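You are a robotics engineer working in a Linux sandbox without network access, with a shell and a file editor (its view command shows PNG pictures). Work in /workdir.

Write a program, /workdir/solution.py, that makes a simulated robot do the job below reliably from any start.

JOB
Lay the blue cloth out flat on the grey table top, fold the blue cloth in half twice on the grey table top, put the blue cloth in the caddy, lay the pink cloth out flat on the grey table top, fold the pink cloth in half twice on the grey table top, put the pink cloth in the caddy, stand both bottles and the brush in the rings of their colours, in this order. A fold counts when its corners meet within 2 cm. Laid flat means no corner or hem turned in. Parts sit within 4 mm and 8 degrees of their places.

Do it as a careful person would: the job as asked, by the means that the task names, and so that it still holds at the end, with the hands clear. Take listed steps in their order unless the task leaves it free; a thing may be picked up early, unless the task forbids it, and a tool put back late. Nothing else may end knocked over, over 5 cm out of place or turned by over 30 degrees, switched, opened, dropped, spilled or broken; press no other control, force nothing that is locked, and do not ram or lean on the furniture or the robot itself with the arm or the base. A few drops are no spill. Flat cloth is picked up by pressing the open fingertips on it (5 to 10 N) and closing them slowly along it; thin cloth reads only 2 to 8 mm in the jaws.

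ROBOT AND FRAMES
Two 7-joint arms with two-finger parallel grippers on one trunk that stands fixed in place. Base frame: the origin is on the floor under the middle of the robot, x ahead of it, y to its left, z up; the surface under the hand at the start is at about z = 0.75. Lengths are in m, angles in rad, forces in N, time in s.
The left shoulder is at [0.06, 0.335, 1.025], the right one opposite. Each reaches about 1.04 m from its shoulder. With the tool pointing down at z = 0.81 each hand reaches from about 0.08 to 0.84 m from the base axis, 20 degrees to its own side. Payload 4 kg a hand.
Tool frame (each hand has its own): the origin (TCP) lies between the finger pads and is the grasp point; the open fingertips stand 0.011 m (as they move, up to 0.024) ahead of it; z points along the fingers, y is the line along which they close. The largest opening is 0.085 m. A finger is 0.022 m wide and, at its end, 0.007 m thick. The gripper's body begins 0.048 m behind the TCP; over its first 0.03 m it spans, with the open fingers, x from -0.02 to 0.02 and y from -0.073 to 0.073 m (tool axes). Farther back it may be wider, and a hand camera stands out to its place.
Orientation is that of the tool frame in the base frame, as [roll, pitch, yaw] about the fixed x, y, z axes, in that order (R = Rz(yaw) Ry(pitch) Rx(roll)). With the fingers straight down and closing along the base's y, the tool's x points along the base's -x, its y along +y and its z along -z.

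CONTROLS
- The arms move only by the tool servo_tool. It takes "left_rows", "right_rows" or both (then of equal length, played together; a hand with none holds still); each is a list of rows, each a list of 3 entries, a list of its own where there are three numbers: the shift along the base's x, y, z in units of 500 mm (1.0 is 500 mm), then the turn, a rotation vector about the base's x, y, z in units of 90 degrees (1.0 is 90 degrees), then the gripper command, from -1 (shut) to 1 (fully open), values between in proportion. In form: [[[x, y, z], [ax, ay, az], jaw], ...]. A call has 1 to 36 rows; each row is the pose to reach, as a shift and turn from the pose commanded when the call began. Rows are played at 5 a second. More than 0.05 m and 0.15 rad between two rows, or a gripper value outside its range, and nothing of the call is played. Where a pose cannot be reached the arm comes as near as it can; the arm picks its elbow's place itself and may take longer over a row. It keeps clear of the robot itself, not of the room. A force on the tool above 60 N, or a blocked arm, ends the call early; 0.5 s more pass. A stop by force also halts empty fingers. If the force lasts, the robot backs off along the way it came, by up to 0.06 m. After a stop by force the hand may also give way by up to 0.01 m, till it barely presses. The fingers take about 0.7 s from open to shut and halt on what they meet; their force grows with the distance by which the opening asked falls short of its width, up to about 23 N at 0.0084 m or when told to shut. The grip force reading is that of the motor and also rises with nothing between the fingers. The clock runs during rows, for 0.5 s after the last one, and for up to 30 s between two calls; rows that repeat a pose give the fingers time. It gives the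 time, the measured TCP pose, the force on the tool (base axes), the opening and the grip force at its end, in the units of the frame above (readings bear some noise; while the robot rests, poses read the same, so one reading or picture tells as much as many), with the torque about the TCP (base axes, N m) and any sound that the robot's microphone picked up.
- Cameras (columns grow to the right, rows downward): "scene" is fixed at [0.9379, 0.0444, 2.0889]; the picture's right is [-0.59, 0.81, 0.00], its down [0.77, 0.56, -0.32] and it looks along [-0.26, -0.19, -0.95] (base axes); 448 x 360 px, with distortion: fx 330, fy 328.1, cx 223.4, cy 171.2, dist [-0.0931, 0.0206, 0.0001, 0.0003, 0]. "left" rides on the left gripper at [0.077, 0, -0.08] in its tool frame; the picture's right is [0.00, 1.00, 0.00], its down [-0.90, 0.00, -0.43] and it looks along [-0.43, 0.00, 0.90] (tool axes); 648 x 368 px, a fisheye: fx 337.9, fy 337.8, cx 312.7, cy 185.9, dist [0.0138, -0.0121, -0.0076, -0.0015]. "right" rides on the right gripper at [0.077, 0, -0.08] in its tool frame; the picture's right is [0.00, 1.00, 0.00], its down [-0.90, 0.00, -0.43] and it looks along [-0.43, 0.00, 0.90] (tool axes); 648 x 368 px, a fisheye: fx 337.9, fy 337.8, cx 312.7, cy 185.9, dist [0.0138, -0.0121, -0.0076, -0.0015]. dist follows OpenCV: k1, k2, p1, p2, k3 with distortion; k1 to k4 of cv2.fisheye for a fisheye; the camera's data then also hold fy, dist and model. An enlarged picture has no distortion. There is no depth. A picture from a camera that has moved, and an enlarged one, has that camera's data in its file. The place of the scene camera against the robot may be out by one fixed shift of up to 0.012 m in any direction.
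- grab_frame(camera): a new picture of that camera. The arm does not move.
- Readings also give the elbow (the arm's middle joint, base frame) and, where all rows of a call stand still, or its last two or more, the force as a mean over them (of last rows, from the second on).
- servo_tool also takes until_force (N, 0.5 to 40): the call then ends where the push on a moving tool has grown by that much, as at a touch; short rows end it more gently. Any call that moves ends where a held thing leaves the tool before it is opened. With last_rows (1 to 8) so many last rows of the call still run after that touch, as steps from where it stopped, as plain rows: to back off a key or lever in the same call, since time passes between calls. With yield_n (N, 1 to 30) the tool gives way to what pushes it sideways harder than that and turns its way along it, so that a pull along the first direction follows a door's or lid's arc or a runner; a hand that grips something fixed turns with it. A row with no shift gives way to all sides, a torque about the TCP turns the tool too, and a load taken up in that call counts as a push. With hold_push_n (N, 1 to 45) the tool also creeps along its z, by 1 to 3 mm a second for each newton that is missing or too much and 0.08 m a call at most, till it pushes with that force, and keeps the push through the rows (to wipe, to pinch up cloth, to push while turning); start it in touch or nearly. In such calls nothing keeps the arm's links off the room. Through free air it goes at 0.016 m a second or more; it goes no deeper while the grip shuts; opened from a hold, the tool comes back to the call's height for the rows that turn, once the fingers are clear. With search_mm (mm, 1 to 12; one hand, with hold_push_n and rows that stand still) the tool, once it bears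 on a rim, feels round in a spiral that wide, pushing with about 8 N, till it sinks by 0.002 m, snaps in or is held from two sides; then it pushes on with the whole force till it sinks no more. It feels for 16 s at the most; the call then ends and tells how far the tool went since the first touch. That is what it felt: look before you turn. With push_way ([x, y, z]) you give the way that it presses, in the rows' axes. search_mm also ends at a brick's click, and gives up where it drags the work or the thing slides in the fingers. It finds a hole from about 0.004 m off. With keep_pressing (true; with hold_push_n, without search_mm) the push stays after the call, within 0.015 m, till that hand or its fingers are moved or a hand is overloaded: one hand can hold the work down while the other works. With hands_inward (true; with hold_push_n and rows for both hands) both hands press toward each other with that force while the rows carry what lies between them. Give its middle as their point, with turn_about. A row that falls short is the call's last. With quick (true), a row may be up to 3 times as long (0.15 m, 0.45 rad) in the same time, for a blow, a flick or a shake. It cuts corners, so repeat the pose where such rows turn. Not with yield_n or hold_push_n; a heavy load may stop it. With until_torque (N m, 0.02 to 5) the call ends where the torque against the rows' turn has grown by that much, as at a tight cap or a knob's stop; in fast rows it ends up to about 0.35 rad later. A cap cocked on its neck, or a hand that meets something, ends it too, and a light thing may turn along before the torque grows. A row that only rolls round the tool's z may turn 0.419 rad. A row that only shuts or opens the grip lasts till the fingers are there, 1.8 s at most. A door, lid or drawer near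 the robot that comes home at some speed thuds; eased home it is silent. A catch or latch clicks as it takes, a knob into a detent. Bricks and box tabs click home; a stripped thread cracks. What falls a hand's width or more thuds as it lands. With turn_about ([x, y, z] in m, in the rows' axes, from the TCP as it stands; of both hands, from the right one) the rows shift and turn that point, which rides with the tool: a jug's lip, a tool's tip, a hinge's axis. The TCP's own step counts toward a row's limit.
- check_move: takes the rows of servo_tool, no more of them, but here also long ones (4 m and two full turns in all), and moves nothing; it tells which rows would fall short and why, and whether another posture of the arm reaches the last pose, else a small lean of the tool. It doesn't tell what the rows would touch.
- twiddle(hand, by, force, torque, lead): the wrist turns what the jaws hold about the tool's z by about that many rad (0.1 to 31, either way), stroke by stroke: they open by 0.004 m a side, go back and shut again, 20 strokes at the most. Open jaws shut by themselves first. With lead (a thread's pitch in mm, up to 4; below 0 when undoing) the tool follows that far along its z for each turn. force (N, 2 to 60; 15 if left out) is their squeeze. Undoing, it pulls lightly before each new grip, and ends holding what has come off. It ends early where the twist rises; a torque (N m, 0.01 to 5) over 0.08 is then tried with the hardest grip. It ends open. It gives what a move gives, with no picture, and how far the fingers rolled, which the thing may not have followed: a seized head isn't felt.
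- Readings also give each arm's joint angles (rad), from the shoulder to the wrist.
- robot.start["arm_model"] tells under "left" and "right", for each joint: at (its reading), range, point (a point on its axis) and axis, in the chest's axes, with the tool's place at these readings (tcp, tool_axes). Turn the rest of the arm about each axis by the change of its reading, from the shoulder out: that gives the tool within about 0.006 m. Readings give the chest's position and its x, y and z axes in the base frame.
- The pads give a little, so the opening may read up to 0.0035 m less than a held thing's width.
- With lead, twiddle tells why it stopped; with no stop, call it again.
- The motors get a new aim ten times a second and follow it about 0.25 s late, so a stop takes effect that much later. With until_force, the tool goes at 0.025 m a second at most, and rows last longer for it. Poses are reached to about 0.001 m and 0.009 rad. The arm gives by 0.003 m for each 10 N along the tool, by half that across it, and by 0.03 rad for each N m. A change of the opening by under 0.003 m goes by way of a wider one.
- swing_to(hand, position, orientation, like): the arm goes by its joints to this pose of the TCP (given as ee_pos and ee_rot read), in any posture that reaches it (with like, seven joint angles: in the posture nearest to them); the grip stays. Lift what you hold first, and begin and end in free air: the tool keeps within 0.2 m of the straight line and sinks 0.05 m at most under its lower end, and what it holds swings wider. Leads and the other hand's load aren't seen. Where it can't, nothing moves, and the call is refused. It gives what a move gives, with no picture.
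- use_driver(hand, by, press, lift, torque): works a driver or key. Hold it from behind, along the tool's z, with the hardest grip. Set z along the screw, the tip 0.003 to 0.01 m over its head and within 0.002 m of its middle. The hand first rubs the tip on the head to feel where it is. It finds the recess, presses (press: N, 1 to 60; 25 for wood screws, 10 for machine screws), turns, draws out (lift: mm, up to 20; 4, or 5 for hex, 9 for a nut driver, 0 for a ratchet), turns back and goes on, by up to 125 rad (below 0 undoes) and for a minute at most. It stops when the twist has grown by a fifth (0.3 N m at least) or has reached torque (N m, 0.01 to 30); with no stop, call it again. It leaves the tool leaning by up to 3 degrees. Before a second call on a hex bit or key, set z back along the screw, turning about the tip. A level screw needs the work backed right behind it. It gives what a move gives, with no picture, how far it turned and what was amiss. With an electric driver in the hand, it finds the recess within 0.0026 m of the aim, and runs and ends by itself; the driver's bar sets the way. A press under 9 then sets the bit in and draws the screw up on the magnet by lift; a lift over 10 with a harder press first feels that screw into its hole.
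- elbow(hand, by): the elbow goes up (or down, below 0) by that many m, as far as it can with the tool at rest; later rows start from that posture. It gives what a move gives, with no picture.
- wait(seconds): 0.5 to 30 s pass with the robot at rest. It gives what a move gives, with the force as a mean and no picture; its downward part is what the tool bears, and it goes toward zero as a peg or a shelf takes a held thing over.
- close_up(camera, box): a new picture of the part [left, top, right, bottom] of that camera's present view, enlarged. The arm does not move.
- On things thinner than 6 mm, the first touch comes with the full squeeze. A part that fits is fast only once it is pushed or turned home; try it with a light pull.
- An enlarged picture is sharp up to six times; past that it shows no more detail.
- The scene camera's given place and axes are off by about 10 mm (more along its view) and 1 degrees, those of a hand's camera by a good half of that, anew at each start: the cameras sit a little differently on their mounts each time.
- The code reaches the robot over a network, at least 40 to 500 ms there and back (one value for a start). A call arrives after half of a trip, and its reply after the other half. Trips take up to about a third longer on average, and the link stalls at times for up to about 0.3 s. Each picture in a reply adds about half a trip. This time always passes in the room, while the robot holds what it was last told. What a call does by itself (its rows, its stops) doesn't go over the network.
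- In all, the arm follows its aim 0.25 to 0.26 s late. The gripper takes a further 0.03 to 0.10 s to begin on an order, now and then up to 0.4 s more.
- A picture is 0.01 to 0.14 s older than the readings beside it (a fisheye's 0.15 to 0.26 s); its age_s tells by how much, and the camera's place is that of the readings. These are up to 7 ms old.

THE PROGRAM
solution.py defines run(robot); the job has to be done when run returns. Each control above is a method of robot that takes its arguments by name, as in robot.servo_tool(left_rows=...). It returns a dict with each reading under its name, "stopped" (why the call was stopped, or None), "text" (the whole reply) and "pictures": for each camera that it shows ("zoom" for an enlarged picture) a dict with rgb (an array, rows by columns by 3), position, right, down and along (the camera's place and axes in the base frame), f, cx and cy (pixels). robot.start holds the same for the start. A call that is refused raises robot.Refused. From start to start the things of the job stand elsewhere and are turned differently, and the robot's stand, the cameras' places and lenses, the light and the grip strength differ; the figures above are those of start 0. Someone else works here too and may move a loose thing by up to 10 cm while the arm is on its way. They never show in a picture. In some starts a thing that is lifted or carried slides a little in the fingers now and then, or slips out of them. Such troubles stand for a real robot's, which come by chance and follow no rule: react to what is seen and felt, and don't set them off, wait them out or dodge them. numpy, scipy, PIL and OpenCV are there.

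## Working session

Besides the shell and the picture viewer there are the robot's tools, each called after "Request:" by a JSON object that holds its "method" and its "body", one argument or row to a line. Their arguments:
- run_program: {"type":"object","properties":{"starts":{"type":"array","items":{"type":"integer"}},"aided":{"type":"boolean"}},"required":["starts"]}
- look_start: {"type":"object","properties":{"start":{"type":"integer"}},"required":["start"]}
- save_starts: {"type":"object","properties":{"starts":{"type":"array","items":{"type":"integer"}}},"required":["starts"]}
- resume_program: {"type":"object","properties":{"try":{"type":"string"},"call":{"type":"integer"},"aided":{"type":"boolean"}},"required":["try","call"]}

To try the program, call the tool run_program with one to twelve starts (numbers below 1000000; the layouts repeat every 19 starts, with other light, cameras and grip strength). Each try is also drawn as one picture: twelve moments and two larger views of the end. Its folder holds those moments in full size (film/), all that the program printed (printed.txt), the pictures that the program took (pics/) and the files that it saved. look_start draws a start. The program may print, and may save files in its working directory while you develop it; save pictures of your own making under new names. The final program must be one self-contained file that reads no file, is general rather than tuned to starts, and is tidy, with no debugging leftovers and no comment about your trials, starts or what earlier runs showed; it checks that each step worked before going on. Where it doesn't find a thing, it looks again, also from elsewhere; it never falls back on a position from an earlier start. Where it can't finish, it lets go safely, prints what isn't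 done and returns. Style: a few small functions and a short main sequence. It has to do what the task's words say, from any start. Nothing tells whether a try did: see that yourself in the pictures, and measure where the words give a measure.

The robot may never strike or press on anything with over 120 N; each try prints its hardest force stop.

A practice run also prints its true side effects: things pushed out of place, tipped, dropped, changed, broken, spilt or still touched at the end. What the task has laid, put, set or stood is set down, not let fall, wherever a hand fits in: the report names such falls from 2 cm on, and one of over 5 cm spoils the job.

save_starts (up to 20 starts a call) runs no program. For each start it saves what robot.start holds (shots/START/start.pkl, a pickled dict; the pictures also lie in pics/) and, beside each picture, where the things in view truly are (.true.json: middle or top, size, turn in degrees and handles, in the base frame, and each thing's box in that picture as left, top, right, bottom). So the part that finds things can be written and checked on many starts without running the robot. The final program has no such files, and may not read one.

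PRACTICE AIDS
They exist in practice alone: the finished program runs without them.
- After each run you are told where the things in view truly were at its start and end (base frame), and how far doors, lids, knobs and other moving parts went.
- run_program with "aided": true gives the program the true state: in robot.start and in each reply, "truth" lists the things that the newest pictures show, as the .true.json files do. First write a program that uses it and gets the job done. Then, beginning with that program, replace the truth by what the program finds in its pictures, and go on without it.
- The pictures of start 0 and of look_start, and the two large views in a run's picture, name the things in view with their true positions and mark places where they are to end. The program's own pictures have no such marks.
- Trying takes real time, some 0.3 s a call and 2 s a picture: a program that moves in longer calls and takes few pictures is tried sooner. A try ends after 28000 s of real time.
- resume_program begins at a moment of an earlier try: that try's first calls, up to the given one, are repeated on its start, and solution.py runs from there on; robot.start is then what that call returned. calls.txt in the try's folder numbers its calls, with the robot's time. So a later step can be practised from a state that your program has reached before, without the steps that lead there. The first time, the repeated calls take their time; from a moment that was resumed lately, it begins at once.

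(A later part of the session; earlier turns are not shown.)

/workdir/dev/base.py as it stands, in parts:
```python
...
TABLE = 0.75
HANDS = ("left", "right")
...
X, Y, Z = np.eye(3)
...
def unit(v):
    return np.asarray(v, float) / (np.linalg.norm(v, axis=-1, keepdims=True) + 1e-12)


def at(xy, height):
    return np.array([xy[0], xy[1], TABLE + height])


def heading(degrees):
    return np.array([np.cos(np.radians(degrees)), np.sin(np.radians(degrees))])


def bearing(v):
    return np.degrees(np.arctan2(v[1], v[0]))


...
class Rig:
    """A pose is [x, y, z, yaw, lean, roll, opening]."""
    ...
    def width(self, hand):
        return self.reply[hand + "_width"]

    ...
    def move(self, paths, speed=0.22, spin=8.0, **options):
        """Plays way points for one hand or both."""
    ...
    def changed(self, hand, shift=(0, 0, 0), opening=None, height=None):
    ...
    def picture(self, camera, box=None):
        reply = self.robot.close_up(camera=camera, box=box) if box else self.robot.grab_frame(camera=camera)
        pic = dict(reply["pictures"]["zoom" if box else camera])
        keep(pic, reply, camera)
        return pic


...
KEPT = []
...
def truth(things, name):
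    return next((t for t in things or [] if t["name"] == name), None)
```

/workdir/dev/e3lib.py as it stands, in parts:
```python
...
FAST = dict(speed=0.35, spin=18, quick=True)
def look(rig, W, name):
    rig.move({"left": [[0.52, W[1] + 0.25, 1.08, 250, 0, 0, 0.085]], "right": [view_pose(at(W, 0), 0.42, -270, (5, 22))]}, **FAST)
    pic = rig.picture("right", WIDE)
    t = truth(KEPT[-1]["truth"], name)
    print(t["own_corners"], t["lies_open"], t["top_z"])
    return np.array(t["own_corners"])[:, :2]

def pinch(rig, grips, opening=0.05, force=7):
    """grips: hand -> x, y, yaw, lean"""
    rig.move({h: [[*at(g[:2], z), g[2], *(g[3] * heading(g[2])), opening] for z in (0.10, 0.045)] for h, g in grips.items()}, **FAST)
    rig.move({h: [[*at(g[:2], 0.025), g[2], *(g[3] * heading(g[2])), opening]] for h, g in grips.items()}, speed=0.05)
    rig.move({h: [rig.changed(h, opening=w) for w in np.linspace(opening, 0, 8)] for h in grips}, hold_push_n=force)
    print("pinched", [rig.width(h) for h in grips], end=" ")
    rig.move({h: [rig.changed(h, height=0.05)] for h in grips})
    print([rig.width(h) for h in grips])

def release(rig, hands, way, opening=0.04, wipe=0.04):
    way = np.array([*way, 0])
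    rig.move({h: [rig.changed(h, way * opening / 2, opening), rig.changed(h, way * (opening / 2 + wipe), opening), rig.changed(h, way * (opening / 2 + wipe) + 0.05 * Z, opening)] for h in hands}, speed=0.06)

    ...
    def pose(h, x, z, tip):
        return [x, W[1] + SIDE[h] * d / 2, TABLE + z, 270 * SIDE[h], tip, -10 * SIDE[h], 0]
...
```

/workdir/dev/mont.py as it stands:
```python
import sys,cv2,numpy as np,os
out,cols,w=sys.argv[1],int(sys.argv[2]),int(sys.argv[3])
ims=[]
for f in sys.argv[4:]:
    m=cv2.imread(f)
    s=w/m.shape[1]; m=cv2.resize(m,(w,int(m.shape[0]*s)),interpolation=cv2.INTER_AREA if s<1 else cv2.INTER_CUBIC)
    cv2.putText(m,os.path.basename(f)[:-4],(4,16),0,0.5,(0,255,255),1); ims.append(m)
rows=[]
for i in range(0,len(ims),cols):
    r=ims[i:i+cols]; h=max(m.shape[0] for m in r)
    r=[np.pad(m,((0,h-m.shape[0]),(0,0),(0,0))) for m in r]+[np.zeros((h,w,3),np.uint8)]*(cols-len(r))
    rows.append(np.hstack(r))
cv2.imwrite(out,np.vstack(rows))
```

View /workdir/pics/m.png

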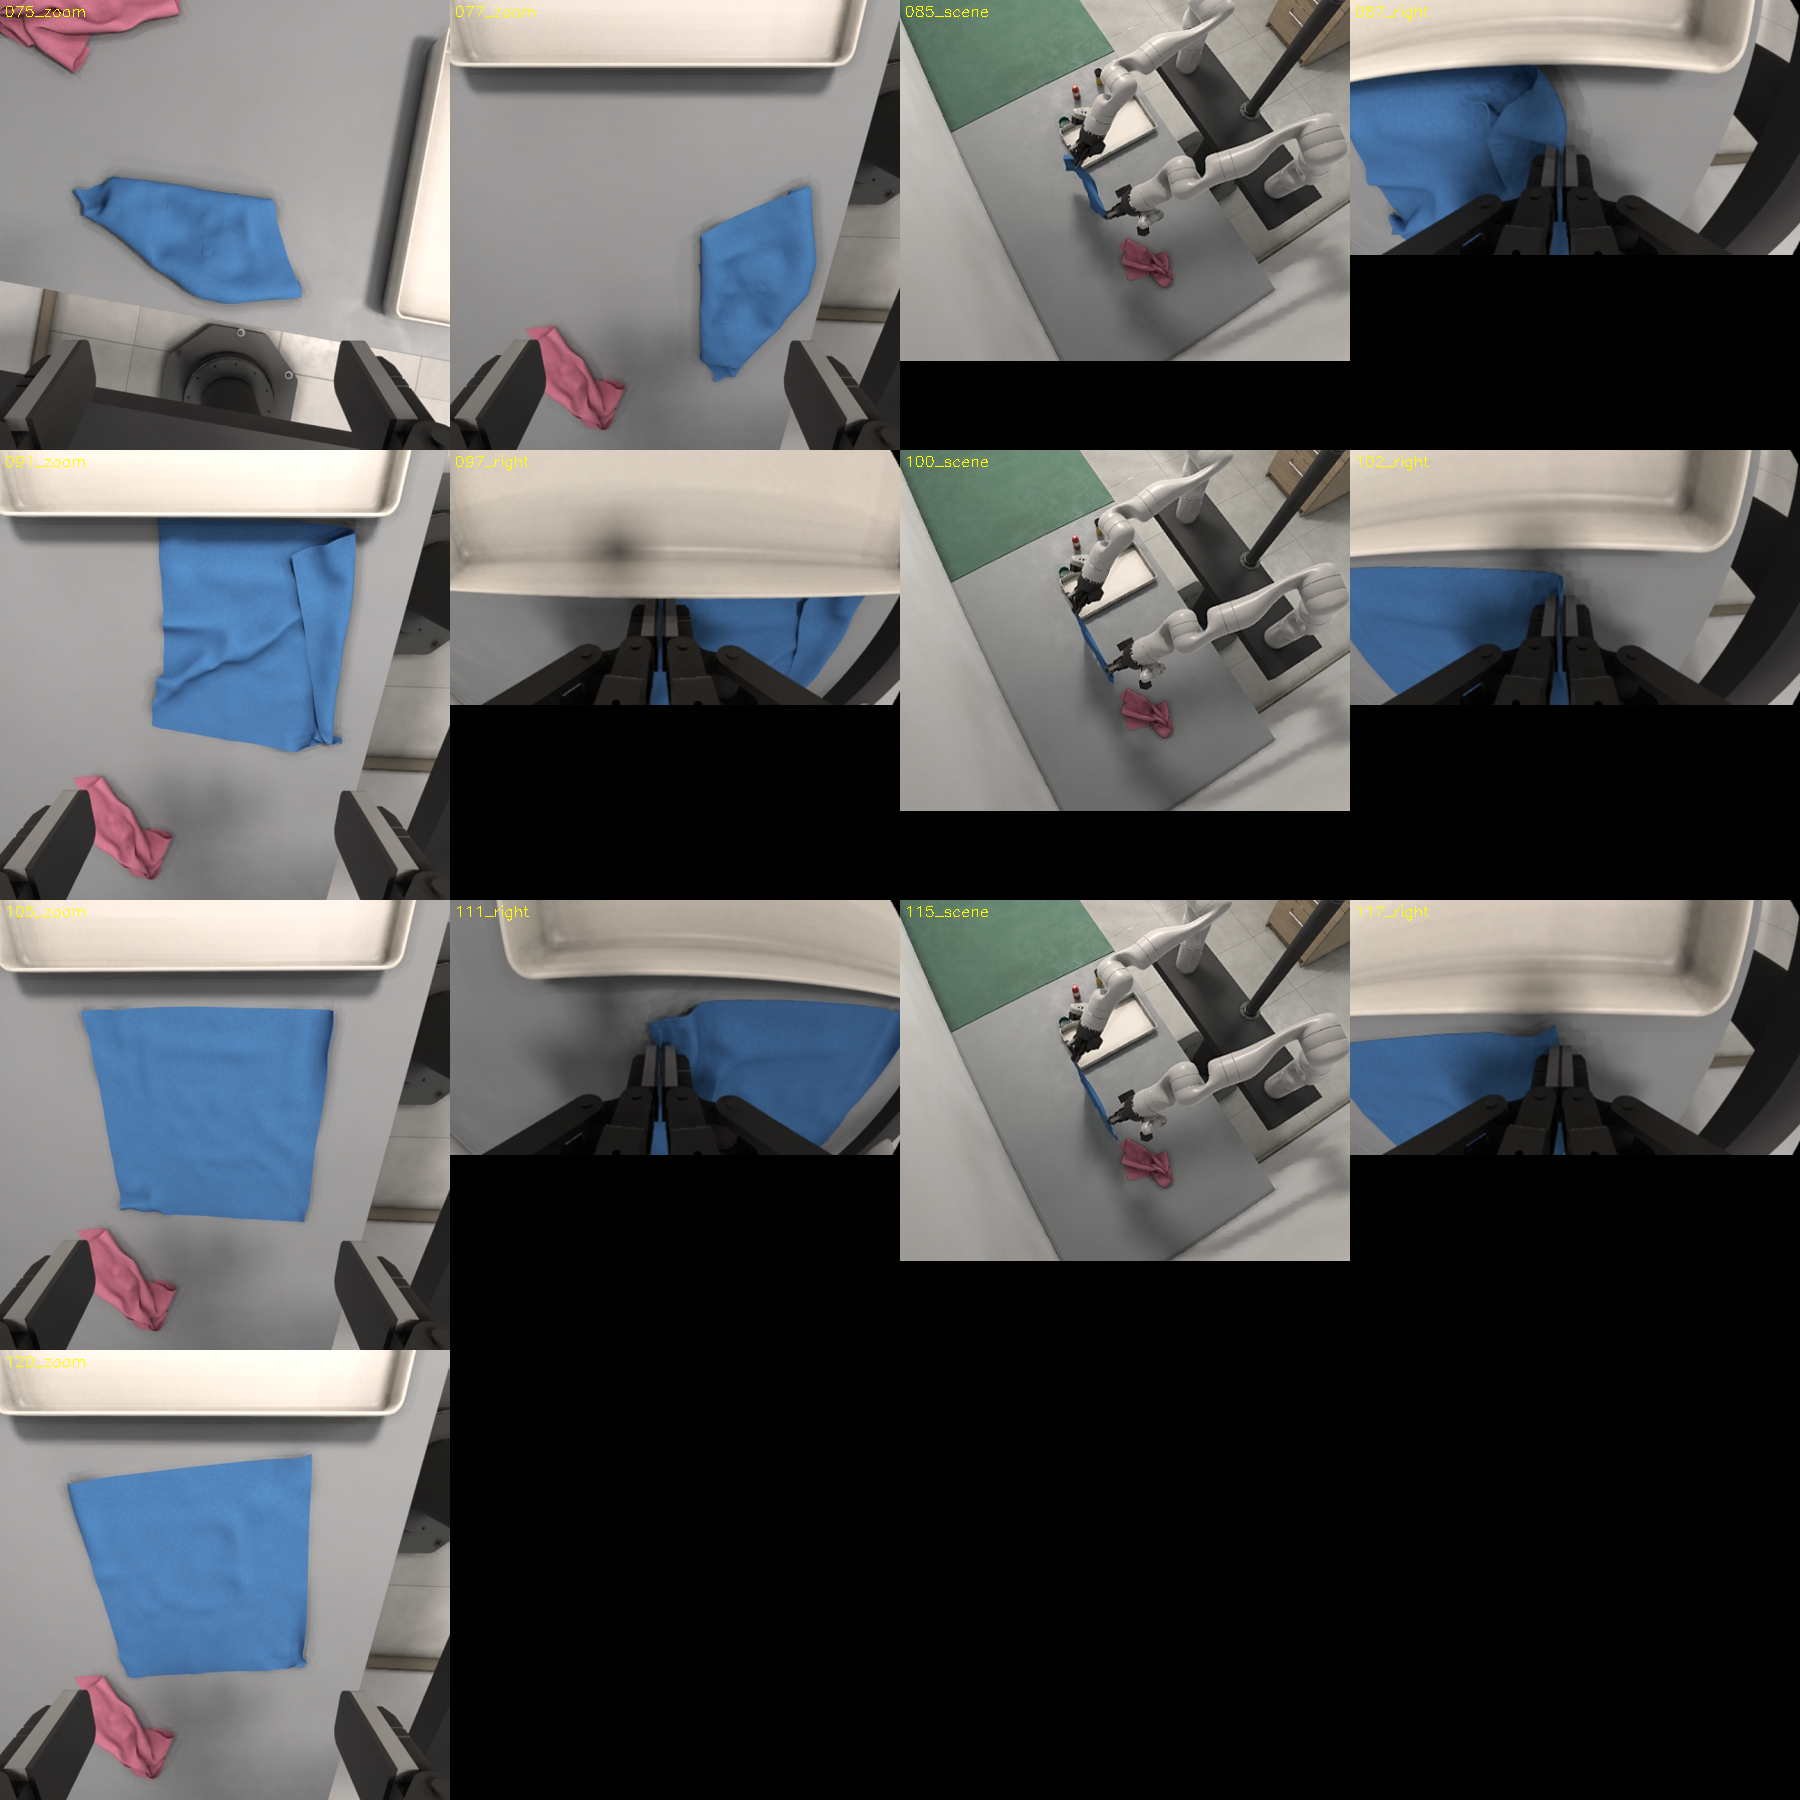

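```bash
cd /workdir; grep close_up runs/005_start5/calls.txt | tail -4; cat > dev/e4.py <<'EOF'

def fold(rig, grips, targets, way, peak=0.09):
    paths = {}
    for h in grips:
        a = rig.pose[h].copy()
        paths[h] = [[*at(a[:2] + s * (targets[h] - a[:2]), 0.03 + peak * z), *a[3:]] for s, z in ((0.2, 0.7), (0.5, 1), (0.8, 0.55), (1, 0.1), (1, 0))]
    rig.move(paths, speed=0.12)
    rig.picture(list(grips)[-1])
    release(rig, list(grips), way)

def run(robot):
    rig = Rig(robot)
    W = np.array([0.55, 0.04])
    c = look(rig, W, "blue cloth")
    o = np.argsort(c[:, 0])
    nr, nl = c[o[:2]][np.argsort(c[o[:2], 1])]
    fr, fl = c[o[2:]][np.argsort(c[o[2:], 1])]
    u, v = unit(fl + fr - nl - nr), unit(nl + fl - nr - fr)
    a = bearing(u)
    g = {"left": [*(nl + 0.008 * u - 0.018 * v), 270 + a, 5], "right": [*(nr + 0.008 * u + 0.018 * v), -270 + a, 5]}
    pinch(rig, g)
    fold(rig, g, {"left": fl - 0.028 * u - 0.018 * v, "right": fr - 0.028 * u + 0.018 * v}, u)
    c = look(rig, W, "blue cloth")
    ml, mr = fl - 0.065 * u, fr - 0.065 * u
    rig.move({"right": [rig.changed("right", [0, -0.2, 0])]}, **FAST)
    g = {"left": [*(mr + 0.008 * v), 180 + a, 0]}
    pinch(rig, g)
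    rig.picture("left")
    fold(rig, g, {"left": ml - 0.028 * v}, v)
    c = look(rig, W, "blue cloth")
    g = {"right": [*(ml - 0.008 * v), -180 + a, 0]}
    pinch(rig, g)
    rig.picture("right")
    rig.move({"right": [rig.changed("right", [0, -0.06, 0.15]), [*at([0.53, -0.215], 0.2), -270, 0, 0, 0], [*at([0.53, -0.215], 0.14), -270, 0, 0, 0], [*at([0.63, -0.215], 0.045), -270, 0, 0, 0], [*at([0.64, -0.215], 0.035), -270, 0, 0, 0]]}, speed=0.15)
    rig.picture("right")
    release(rig, ["right"], [1, 0], 0.03, 0.01)
    look(rig, [0.58, -0.215], "blue cloth")
EOF
sed -i 's/rig.changed(h, opening=w) for w in np.linspace(opening, 0, 8)/rig.changed(h, opening=w) for w in np.linspace(opening, 0, 4)[1:]/' dev/e3lib.py
cat dev/base.py dev/e3lib.py dev/e4.py > solution.py
```

```text
58 128.6 s close_up
70 156.3 s close_up
83 183.8 s close_up
96 206.5 s close_up
```

Request:
{"method": "resume_program", "body": {
  "try": "005_start5",
  "call": 96,
  "aided": true
}}

```text
start 5: the program ran to its end; ended at 270 s after 32 calls; force stops 0; side effects: none; picture: runs/006_start5/film.png
truly, at the start (base frame, m): blue cloth middle [0.425, 0.339, 0.772], its own corners [[0.422, 0.344, 0.751], [0.38, 0.241, 0.751], [0.364, 0.308, 0.775], [0.488, 0.398, 0.751]], 26% lying open; grey table top top [0.7, 0.05, 0.75], turned 90.0 degrees; caddy top [0.522, -0.215, 0.754], turned -90.0 degrees; pink cloth middle [0.648, 0.31, 0.765], its own corners [[0.597, 0.372, 0.751], [0.613, 0.289, 0.751], [0.729, 0.2, 0.751], [0.736, 0.335, 0.757]], 29% lying open; spray bottle middle [0.369, -0.431, 0.81], turned 168.0 degrees; polish bottle middle [0.559, -0.424, 0.795], turned 92.0 degrees; dusting brush middle [0.443, -0.436, 0.798], turned -8.0 degrees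; panel caddy middle [0.522, -0.238, 0.77], turned -90.0 degrees
truly, at the end (base frame, m): blue cloth middle [0.568, -0.128, 0.772], its own corners [[0.648, -0.25, 0.755], [0.614, -0.078, 0.751], [0.567, 0.001, 0.753], [0.538, -0.122, 0.793]], 32% lying open; grey table top top [0.7, 0.05, 0.75], turned 90.0 degrees; caddy top [0.522, -0.215, 0.754], turned -90.0 degrees; pink cloth middle [0.656, 0.334, 0.759], its own corners [[0.598, 0.384, 0.751], [0.612, 0.308, 0.751], [0.724, 0.213, 0.751], [0.75, 0.339, 0.756]], 30% lying open; spray bottle middle [0.369, -0.431, 0.81], turned 168.0 degrees; polish bottle middle [0.559, -0.424, 0.795], turned 92.0 degrees; dusting brush middle [0.443, -0.436, 0.798], turned -8.0 degrees; panel caddy middle [0.522, -0.238, 0.77], turned -90.0 degrees
[[0.409, -0.089, 0.751], [0.387, 0.169, 0.756], [0.639, 0.202, 0.753], [0.666, -0.06, 0.751]] 0.98 0.763
pinched [0.002, 0.0025] [0.002, 0.0025]
[[0.665, -0.061, 0.759], [0.661, 0.19, 0.752], [0.653, 0.201, 0.754], [0.65, -0.058, 0.751]] 0.53 0.764
pinched [0.0022] [0.0022]
[[0.618, 0.213, 0.753], [0.662, 0.18, 0.751], [0.655, 0.191, 0.754], [0.67, 0.059, 0.754]] 0.34 0.773
pinched [0.0087] [0.0085]
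[[0.648, -0.25, 0.755], [0.614, -0.078, 0.751], [0.567, 0.001, 0.753], [0.538, -0.122, 0.793]] 0.32 0.808
```

```bash
cd /workdir; d=$(ls -d runs/006*); python3 dev/mont.py pics/m.png 5 360 $(ls $d/pics/*zoom.png | tail -5) $(ls $d/pics/*t.png | grep -v 000_)
```

```text
(no output)
```

View /workdir/pics/m.png

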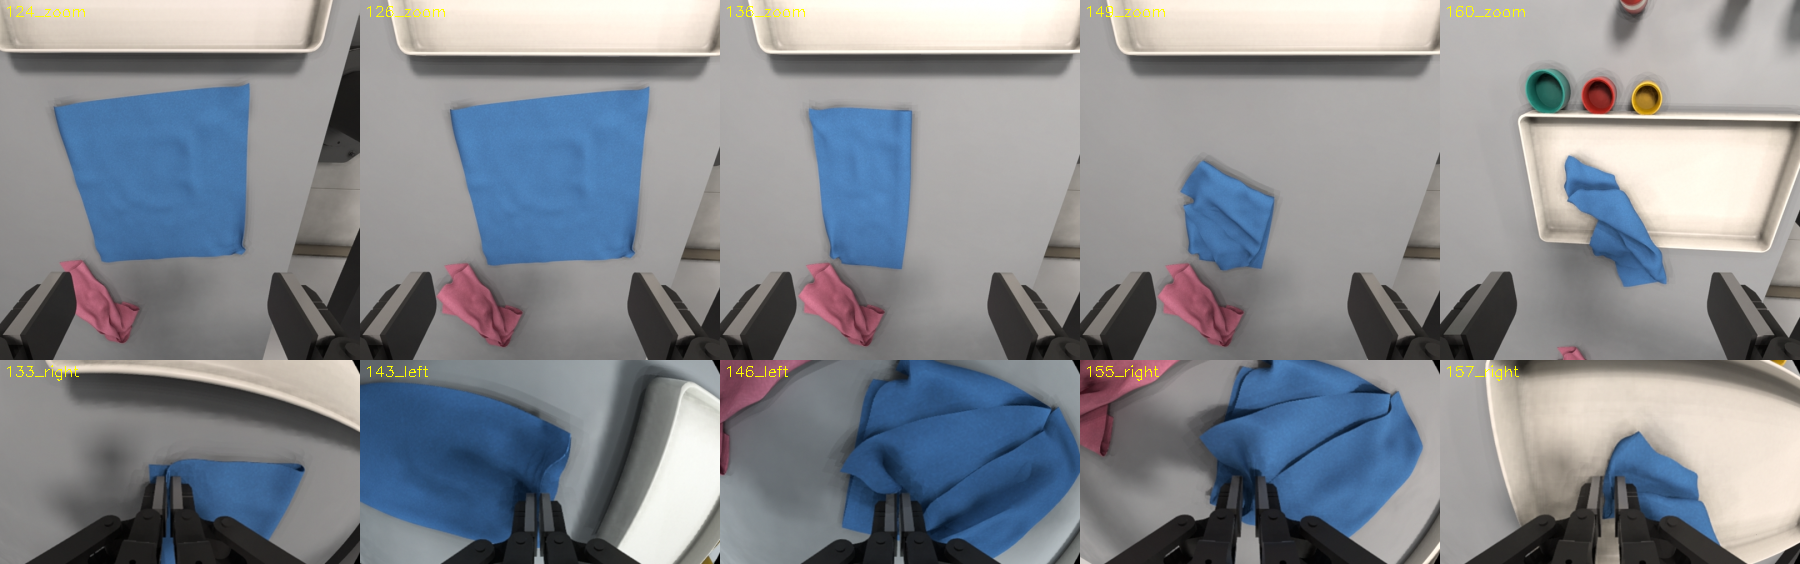

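```bash
cd /workdir; grep close_up runs/006_start5/calls.txt | tail -4; cat > dev/e5lib.py <<'EOF'

def gather(rig, grips, way, depth=0.035, out=0.01, force=7, tilt=3, rows=10):
    """grips: hand -> (edge point, yaw, lean); way points into the cloth"""
    w0 = depth + out
    def pose(g, w, z):
        return [*at(g[0] + way * (depth - w / 2) + 0.022 * np.radians(tilt) * -way, z), g[1], *(g[2] * heading(g[1]) + tilt * way), w]
    rig.move({h: [pose(g, w0, z) for z in (0.10, 0.045)] for h, g in grips.items()}, **FAST)
    rig.move({h: [pose(g, w0, 0.026)] for h, g in grips.items()}, speed=0.05)
    rig.move({h: [pose(g, w, rig.pose[h][2] - TABLE) for w in [w0, *np.linspace(w0, 0, rows + 1), 0]] for h, g in grips.items()}, hold_push_n=force)
    print("pinched", [rig.width(h) for h in grips], end=" ")
    rig.move({h: [rig.changed(h, height=0.06)] for h in grips})
    print([rig.width(h) for h in grips])

def fold(rig, grips, targets, way, peak=0.09):
    paths = {}
    for h in grips:
        a = rig.pose[h].copy()
        paths[h] = [[*at(a[:2] + s * (targets[h] - a[:2]), 0.033 + peak * z), *a[3:]] for s, z in ((0.2, 0.7), (0.5, 1), (0.8, 0.55), (1, 0.1), (1, 0))]
    rig.move(paths, speed=0.12)
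    release(rig, list(grips), way)

def snap(rig, hands, name="blue cloth"):
    for h in hands:
        rig.picture(h)
    print(truth(KEPT[-1]["truth"], name)["own_corners"])
EOF
cat > dev/e5.py <<'EOF'

def run(robot):
    rig = Rig(robot)
    W = np.array([0.55, 0.04])
    fr, fl = np.array([0.655, -0.06]), np.array([0.655, 0.197])
    u, v = X[:2], Y[:2]
    rig.move({"right": [[0.48, -0.1, 0.95, 0, 15, 0, 0.045]], "left": [[0.64, 0.1, 0.95, 180, -15, 0, 0.045]]}, **FAST)
    g = {"left": (fr - 0.018 * u, 180, 0), "right": (fr - 0.112 * u, 0, 20)}
    gather(rig, g, v)
    snap(rig, HANDS)
    fold(rig, g, {"left": fl - 0.018 * u - 0.038 * v, "right": fl - 0.112 * u - 0.038 * v}, v)
    rig.move({"right": [rig.changed("right", [-0.05, -0.2, 0.15])], "left": [rig.changed("left", [0, 0.05, 0.15])]}, **FAST)
    c = look(rig, W, "blue cloth")
EOF
cat dev/base.py dev/e3lib.py dev/e5lib.py dev/e5.py > solution.py
cat > dev/last.sh <<'EOF'
cd /workdir; d=$(ls -d runs/* | tail -1); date; echo $d
python3 dev/mont.py pics/m.png ${2:-4} ${3:-450} $(ls $d/pics/*.png | tail -$1)
EOF
```

```text
98 207.7 s close_up
107 228.3 s close_up
118 248.7 s close_up
128 270.1 s close_up
```

Request:
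{"method": "resume_program", "body": {
  "try": "006_start5",
  "call": 107,
  "aided": true
}}

```text
start 5: the program ran to its end; ended at 255 s after 12 calls; force stops 0; side effects: none; picture: runs/007_start5/film.png
truly, at the start (base frame, m): blue cloth middle [0.425, 0.339, 0.772], its own corners [[0.422, 0.344, 0.751], [0.38, 0.241, 0.751], [0.364, 0.308, 0.775], [0.488, 0.398, 0.751]], 26% lying open; grey table top top [0.7, 0.05, 0.75], turned 90.0 degrees; caddy top [0.522, -0.215, 0.754], turned -90.0 degrees; pink cloth middle [0.648, 0.31, 0.765], its own corners [[0.597, 0.372, 0.751], [0.613, 0.289, 0.751], [0.729, 0.2, 0.751], [0.736, 0.335, 0.757]], 29% lying open; spray bottle middle [0.369, -0.431, 0.81], turned 168.0 degrees; polish bottle middle [0.559, -0.424, 0.795], turned 92.0 degrees; dusting brush middle [0.443, -0.436, 0.798], turned -8.0 degrees; panel caddy middle [0.522, -0.238, 0.77], turned -90.0 degrees
truly, at the end (base frame, m): blue cloth middle [0.598, 0.141, 0.755], its own corners [[0.662, 0.195, 0.769], [0.668, 0.191, 0.751], [0.657, 0.202, 0.753], [0.632, 0.187, 0.773]], 28% lying open; grey table top top [0.7, 0.05, 0.75], turned 90.0 degrees; caddy top [0.522, -0.215, 0.754], turned -90.0 degrees; pink cloth middle [0.656, 0.334, 0.759], its own corners [[0.598, 0.384, 0.751], [0.612, 0.308, 0.751], [0.724, 0.213, 0.751], [0.75, 0.339, 0.756]], 30% lying open; spray bottle middle [0.369, -0.431, 0.81], turned 168.0 degrees; polish bottle middle [0.559, -0.424, 0.795], turned 92.0 degrees; dusting brush middle [0.443, -0.436, 0.798], turned -8.0 degrees; panel caddy middle [0.522, -0.238, 0.77], turned -90.0 degrees
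pinched [0.0032, 0.0029] [0.002, 0.0029]
[[0.667, -0.03, 0.782], [0.661, 0.19, 0.751], [0.654, 0.202, 0.754], [0.613, -0.048, 0.751]]
[[0.662, 0.195, 0.769], [0.668, 0.191, 0.751], [0.657, 0.202, 0.753], [0.632, 0.187, 0.773]] 0.28 0.773
```

```bash
cd /workdir; bash dev/last.sh 3 3 500; cut -c1-220 runs/007*/log.txt | head -16
```

```text
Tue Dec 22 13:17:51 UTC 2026
runs/007_start5
  t=234.2 w4.2 right 0.480 -0.100 0.950 0 15 0 0.045 off -0 -1 1 0.002 w 0.0458 F [0.3, 0.7, 0.3] q [-0.2, 1.0, -1.6, 1.8, 1.2, 1.5, 1.6] elb -0.42 
  t=234.2 w4.2 left 0.640 0.100 0.950 180 -15 0 0.045 off 1 3 -1 0.005 w 0.045 F [0.4, 0.3, -0.6] q [0.3, 1.2, -0.4, 0.1, 0.3, 2.1, -0.4] elb 0.21 
  t=236.0 w1.8 left 0.637 -0.049 0.795 180 0 3 0.045 off 0 -0 0 0.007 w 0.045 F [0.3, 0.8, -0.7] q [0.5, 1.2, -0.3, 0.6, 0.3, 1.4, -0.7] elb 0.14 
  t=236.0 w1.8 right 0.543 -0.049 0.795 0 20 3 0.045 off -0 0 3 0.004 w 0.0458 F [0.0, -0.3, -0.5] q [-0.1, 1.3, -1.4, 1.8, 1.7, 1.3, 1.4] elb -0.37 
  t=237.3 w2.1 left 0.637 -0.049 0.776 180 0 3 0.045 off 1 -1 1 0.008 w 0.045 F [0.3, 0.0, 0.1] q [0.5, 1.2, -0.3, 0.6, 0.3, 1.4, -0.7] elb 0.14 
  t=237.3 w2.1 right 0.543 -0.049 0.776 0 20 3 0.045 off 1 -0 -1 0.005 w 0.0458 F [0.7, 0.7, 2.6] q [-0.1, 1.3, -1.3, 1.8, 1.7, 1.3, 1.4] elb -0.37 
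  t=240.5 w11.0 left 0.637 -0.026 0.776 180 0 3 0.000 off 0 -3 -1 0.012 w 0.0032 F [-1.8, -0.9, 6.3] q [0.5, 1.2, -0.3, 0.7, 0.3, 1.3, -0.7] elb 0.15 
  t=240.5 w11.0 right 0.543 -0.026 0.776 0 20 3 0.000 off 2 -1 1 0.007 w 0.0029 F [0.7, -1.9, 7.0] q [-0.0, 1.3, -1.3, 1.7, 1.7, 1.3, 1.4] elb -0.34 
  t=241.9 w5.3 left 0.637 -0.029 0.810 180 1 3 0.000 off -0 3 -5 0.009 w 0.002 F [-0.8, -0.4, 0.1] q [0.5, 1.2, -0.3, 0.7, 0.3, 1.3, -0.7] elb 0.16 
  t=241.9 w5.3 right 0.545 -0.028 0.810 0 20 3 0.000 off -1 1 -3 0.005 w 0.0029 F [-0.1, 0.6, -0.1] q [-0.0, 1.2, -1.4, 1.7, 1.6, 1.3, 1.4] elb -0.35 
  pic 0 left
  pic 1 right
  t=245.7 w11.1 left 0.637 0.159 0.783 180 0 3 0.000 off 0 0 0 0.000 w 0.002 F [0.0, 0.5, -0.2] q [0.2, 1.0, -0.3, 1.2, 0.3, 1.0, -0.5] elb 0.27 
  t=245.7 w11.1 right 0.543 0.159 0.783 0 20 3 0.000 off -1 1 3 0.004 w 0.0029 F [-0.4, 0.2, 4.9] q [0.4, 1.3, -1.3, 1.2, 1.6, 1.3, 1.5] elb -0.16 
  t=248.5 w6.2 left 0.637 0.219 0.833 180 0 3 0.040 off 0 -0 0 0.001 w 0.0401 F [0.4, 0.3, 0.7] q [0.1, 0.9, -0.3, 1.2, 0.3, 1.1, -0.4] elb 0.31 
  t=248.5 w6.2 right 0.542 0.220 0.836 0 20 3 0.040 off -0 -1 -4 0.003 w 0.0403 F [0.2, -0.7, 0.5] q [0.6, 1.3, -1.3, 0.9, 1.5, 1.4, 1.7] elb -0.11 
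```

View /workdir/pics/m.png

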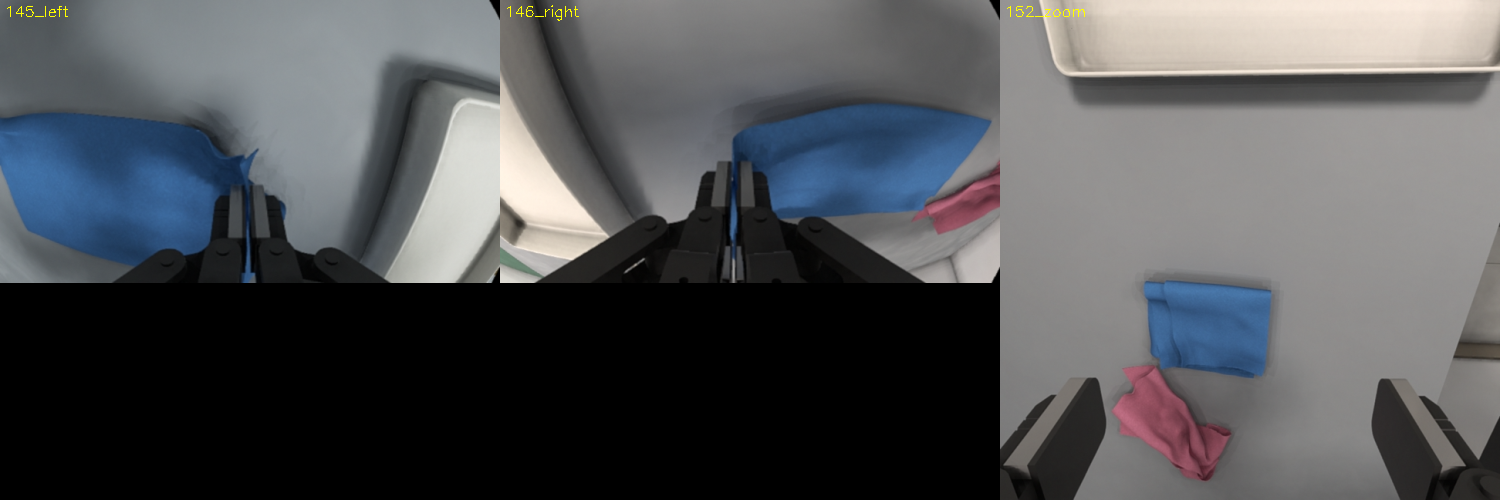

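```bash
cd /workdir; cat > dev/e6.py <<'EOF'

def trial(rig, specs, force):
    """specs: hand -> edge point, way, yaw, outer start, inner start, meeting point, tilt"""
    def pose(g, s, z):
        e, way, yaw, a, b, m, tilt = g
        a, b = a + s * (m - a), b + s * (m - b)
        return [*at(e + way * ((a + b) / 2 - 0.022 * np.sin(np.radians(tilt))), z + (b - a) / 2 * abs(np.sin(np.radians(tilt)))), yaw, *(tilt * way), b - a]
    rig.move({h: [pose(g, 0, z) for z in (0.10, 0.04)] for h, g in specs.items()}, **FAST)
    rig.move({h: [pose(g, 0, 0.024)] for h, g in specs.items()}, speed=0.05)
    rig.move({h: [rig.pose[h]] * 2 for h, g in specs.items()}, hold_push_n=force)
    rig.move({h: [np.array(pose(g, s, 0)) - pose(g, 0, 0) + rig.pose[h] for s in [*np.linspace(0, 1, 11), 1]] for h, g in specs.items()}, hold_push_n=force)
    print("pinched", [rig.width(h) for h in specs], end=" ")
    for h in specs:
        rig.picture(h, [200, 150, 426, 368])
    print(truth(KEPT[-1]["truth"], "blue cloth")["own_corners"])
    rig.move({h: [rig.changed(h, [*(0.02 * g[1]), 0], height=0.07)] for h, g in specs.items()})
    print([rig.width(h) for h in specs])
    for h in specs:
        rig.picture(h, [200, 150, 426, 368])
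    print(truth(KEPT[-1]["truth"], "blue cloth")["own_corners"])

def run(robot):
    rig = Rig(robot)
    fr, fl = np.array([0.632, -0.06]), np.array([0.625, 0.197])
    u, v = X[:2], Y[:2]
    trial(rig, {"left": (fl, -v, 180, *L), "right": (fr, v, -180, *R)}, F)
EOF
(cat dev/base.py dev/e3lib.py dev/e6.py; echo "L=(-0.008,0.055,0.055,0); R=(-0.008,0.055,0.05,8); F=7") > solution.py
```

```text
(no output)
```

Request:
{"method": "resume_program", "body": {
  "try": "006_start5",
  "call": 107,
  "aided": true
}}

```text
start 5: the program ran to its end; ended at 241 s after 9 calls; force stops 0; side effects: blue cloth is still touched; picture: runs/008_start5/film.png
truly, at the start (base frame, m): blue cloth middle [0.425, 0.339, 0.772], its own corners [[0.422, 0.344, 0.751], [0.38, 0.241, 0.751], [0.364, 0.308, 0.775], [0.488, 0.398, 0.751]], 26% lying open; grey table top top [0.7, 0.05, 0.75], turned 90.0 degrees; caddy top [0.522, -0.215, 0.754], turned -90.0 degrees; pink cloth middle [0.648, 0.31, 0.765], its own corners [[0.597, 0.372, 0.751], [0.613, 0.289, 0.751], [0.729, 0.2, 0.751], [0.736, 0.335, 0.757]], 29% lying open; spray bottle middle [0.369, -0.431, 0.81], turned 168.0 degrees; polish bottle middle [0.559, -0.424, 0.795], turned 92.0 degrees; dusting brush middle [0.443, -0.436, 0.798], turned -8.0 degrees; panel caddy middle [0.522, -0.238, 0.77], turned -90.0 degrees
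truly, at the end (base frame, m): blue cloth middle [0.602, 0.07, 0.768], its own corners [[0.643, 0.0, 0.8], [0.649, 0.138, 0.805], [0.642, 0.124, 0.806], [0.654, -0.021, 0.751]], 35% lying open; grey table top top [0.7, 0.05, 0.75], turned 90.0 degrees; caddy top [0.522, -0.215, 0.754], turned -90.0 degrees; pink cloth middle [0.656, 0.334, 0.759], its own corners [[0.598, 0.384, 0.751], [0.612, 0.308, 0.751], [0.724, 0.213, 0.751], [0.75, 0.339, 0.756]], 30% lying open; spray bottle middle [0.369, -0.431, 0.81], turned 168.0 degrees; polish bottle middle [0.559, -0.424, 0.795], turned 92.0 degrees; dusting brush middle [0.443, -0.436, 0.798], turned -8.0 degrees; panel caddy middle [0.522, -0.238, 0.77], turned -90.0 degrees
pinched [0.0101, 0.0069] [[0.649, -0.025, 0.76], [0.652, 0.159, 0.766], [0.645, 0.144, 0.767], [0.649, -0.011, 0.751]]
[0.0095, 0.0022]
[[0.643, 0.0, 0.8], [0.649, 0.138, 0.805], [0.642, 0.124, 0.806], [0.654, -0.021, 0.751]]
```

```bash
cd /workdir; (cat dev/base.py dev/e3lib.py dev/e6.py; echo "L=(0.008,0.055,0.032,0); R=(-0.008,0.04,0.04,0); F=18") > solution.py
```

```text
(no output)
```

Request:
{"method": "resume_program", "body": {
  "try": "006_start5",
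  "call": 107,
  "aided": true
}}

```text
start 5: the program ran to its end; ended at 240 s after 9 calls; force stops 0; side effects: blue cloth is still touched; picture: runs/009_start5/film.png
truly, at the start (base frame, m): blue cloth middle [0.425, 0.339, 0.772], its own corners [[0.422, 0.344, 0.751], [0.38, 0.241, 0.751], [0.364, 0.308, 0.775], [0.488, 0.398, 0.751]], 26% lying open; grey table top top [0.7, 0.05, 0.75], turned 90.0 degrees; caddy top [0.522, -0.215, 0.754], turned -90.0 degrees; pink cloth middle [0.648, 0.31, 0.765], its own corners [[0.597, 0.372, 0.751], [0.613, 0.289, 0.751], [0.729, 0.2, 0.751], [0.736, 0.335, 0.757]], 29% lying open; spray bottle middle [0.369, -0.431, 0.81], turned 168.0 degrees; polish bottle middle [0.559, -0.424, 0.795], turned 92.0 degrees; dusting brush middle [0.443, -0.436, 0.798], turned -8.0 degrees; panel caddy middle [0.522, -0.238, 0.77], turned -90.0 degrees
truly, at the end (base frame, m): blue cloth middle [0.604, 0.078, 0.765], its own corners [[0.656, -0.023, 0.789], [0.642, 0.163, 0.795], [0.656, 0.153, 0.76], [0.648, -0.005, 0.779]], 38% lying open; grey table top top [0.7, 0.05, 0.75], turned 90.0 degrees; caddy top [0.522, -0.215, 0.754], turned -90.0 degrees; pink cloth middle [0.656, 0.334, 0.759], its own corners [[0.598, 0.384, 0.751], [0.612, 0.308, 0.751], [0.724, 0.213, 0.751], [0.75, 0.339, 0.756]], 30% lying open; spray bottle middle [0.369, -0.431, 0.81], turned 168.0 degrees; polish bottle middle [0.559, -0.424, 0.795], turned 92.0 degrees; dusting brush middle [0.443, -0.436, 0.798], turned -8.0 degrees; panel caddy middle [0.522, -0.238, 0.77], turned -90.0 degrees
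pinched [0.006, 0.0087] [[0.651, -0.041, 0.759], [0.652, 0.177, 0.768], [0.658, 0.181, 0.751], [0.652, -0.025, 0.75]]
[0.0028, 0.0085]
[[0.656, -0.023, 0.789], [0.642, 0.163, 0.795], [0.656, 0.153, 0.76], [0.648, -0.005, 0.779]]
```

```bash
cd /workdir; python3 dev/mont.py pics/m.png 4 350 $(ls runs/008*/pics/*.png | tail -4) $(ls runs/009*/pics/*.png | tail -4)
```

```text
(no output)
```

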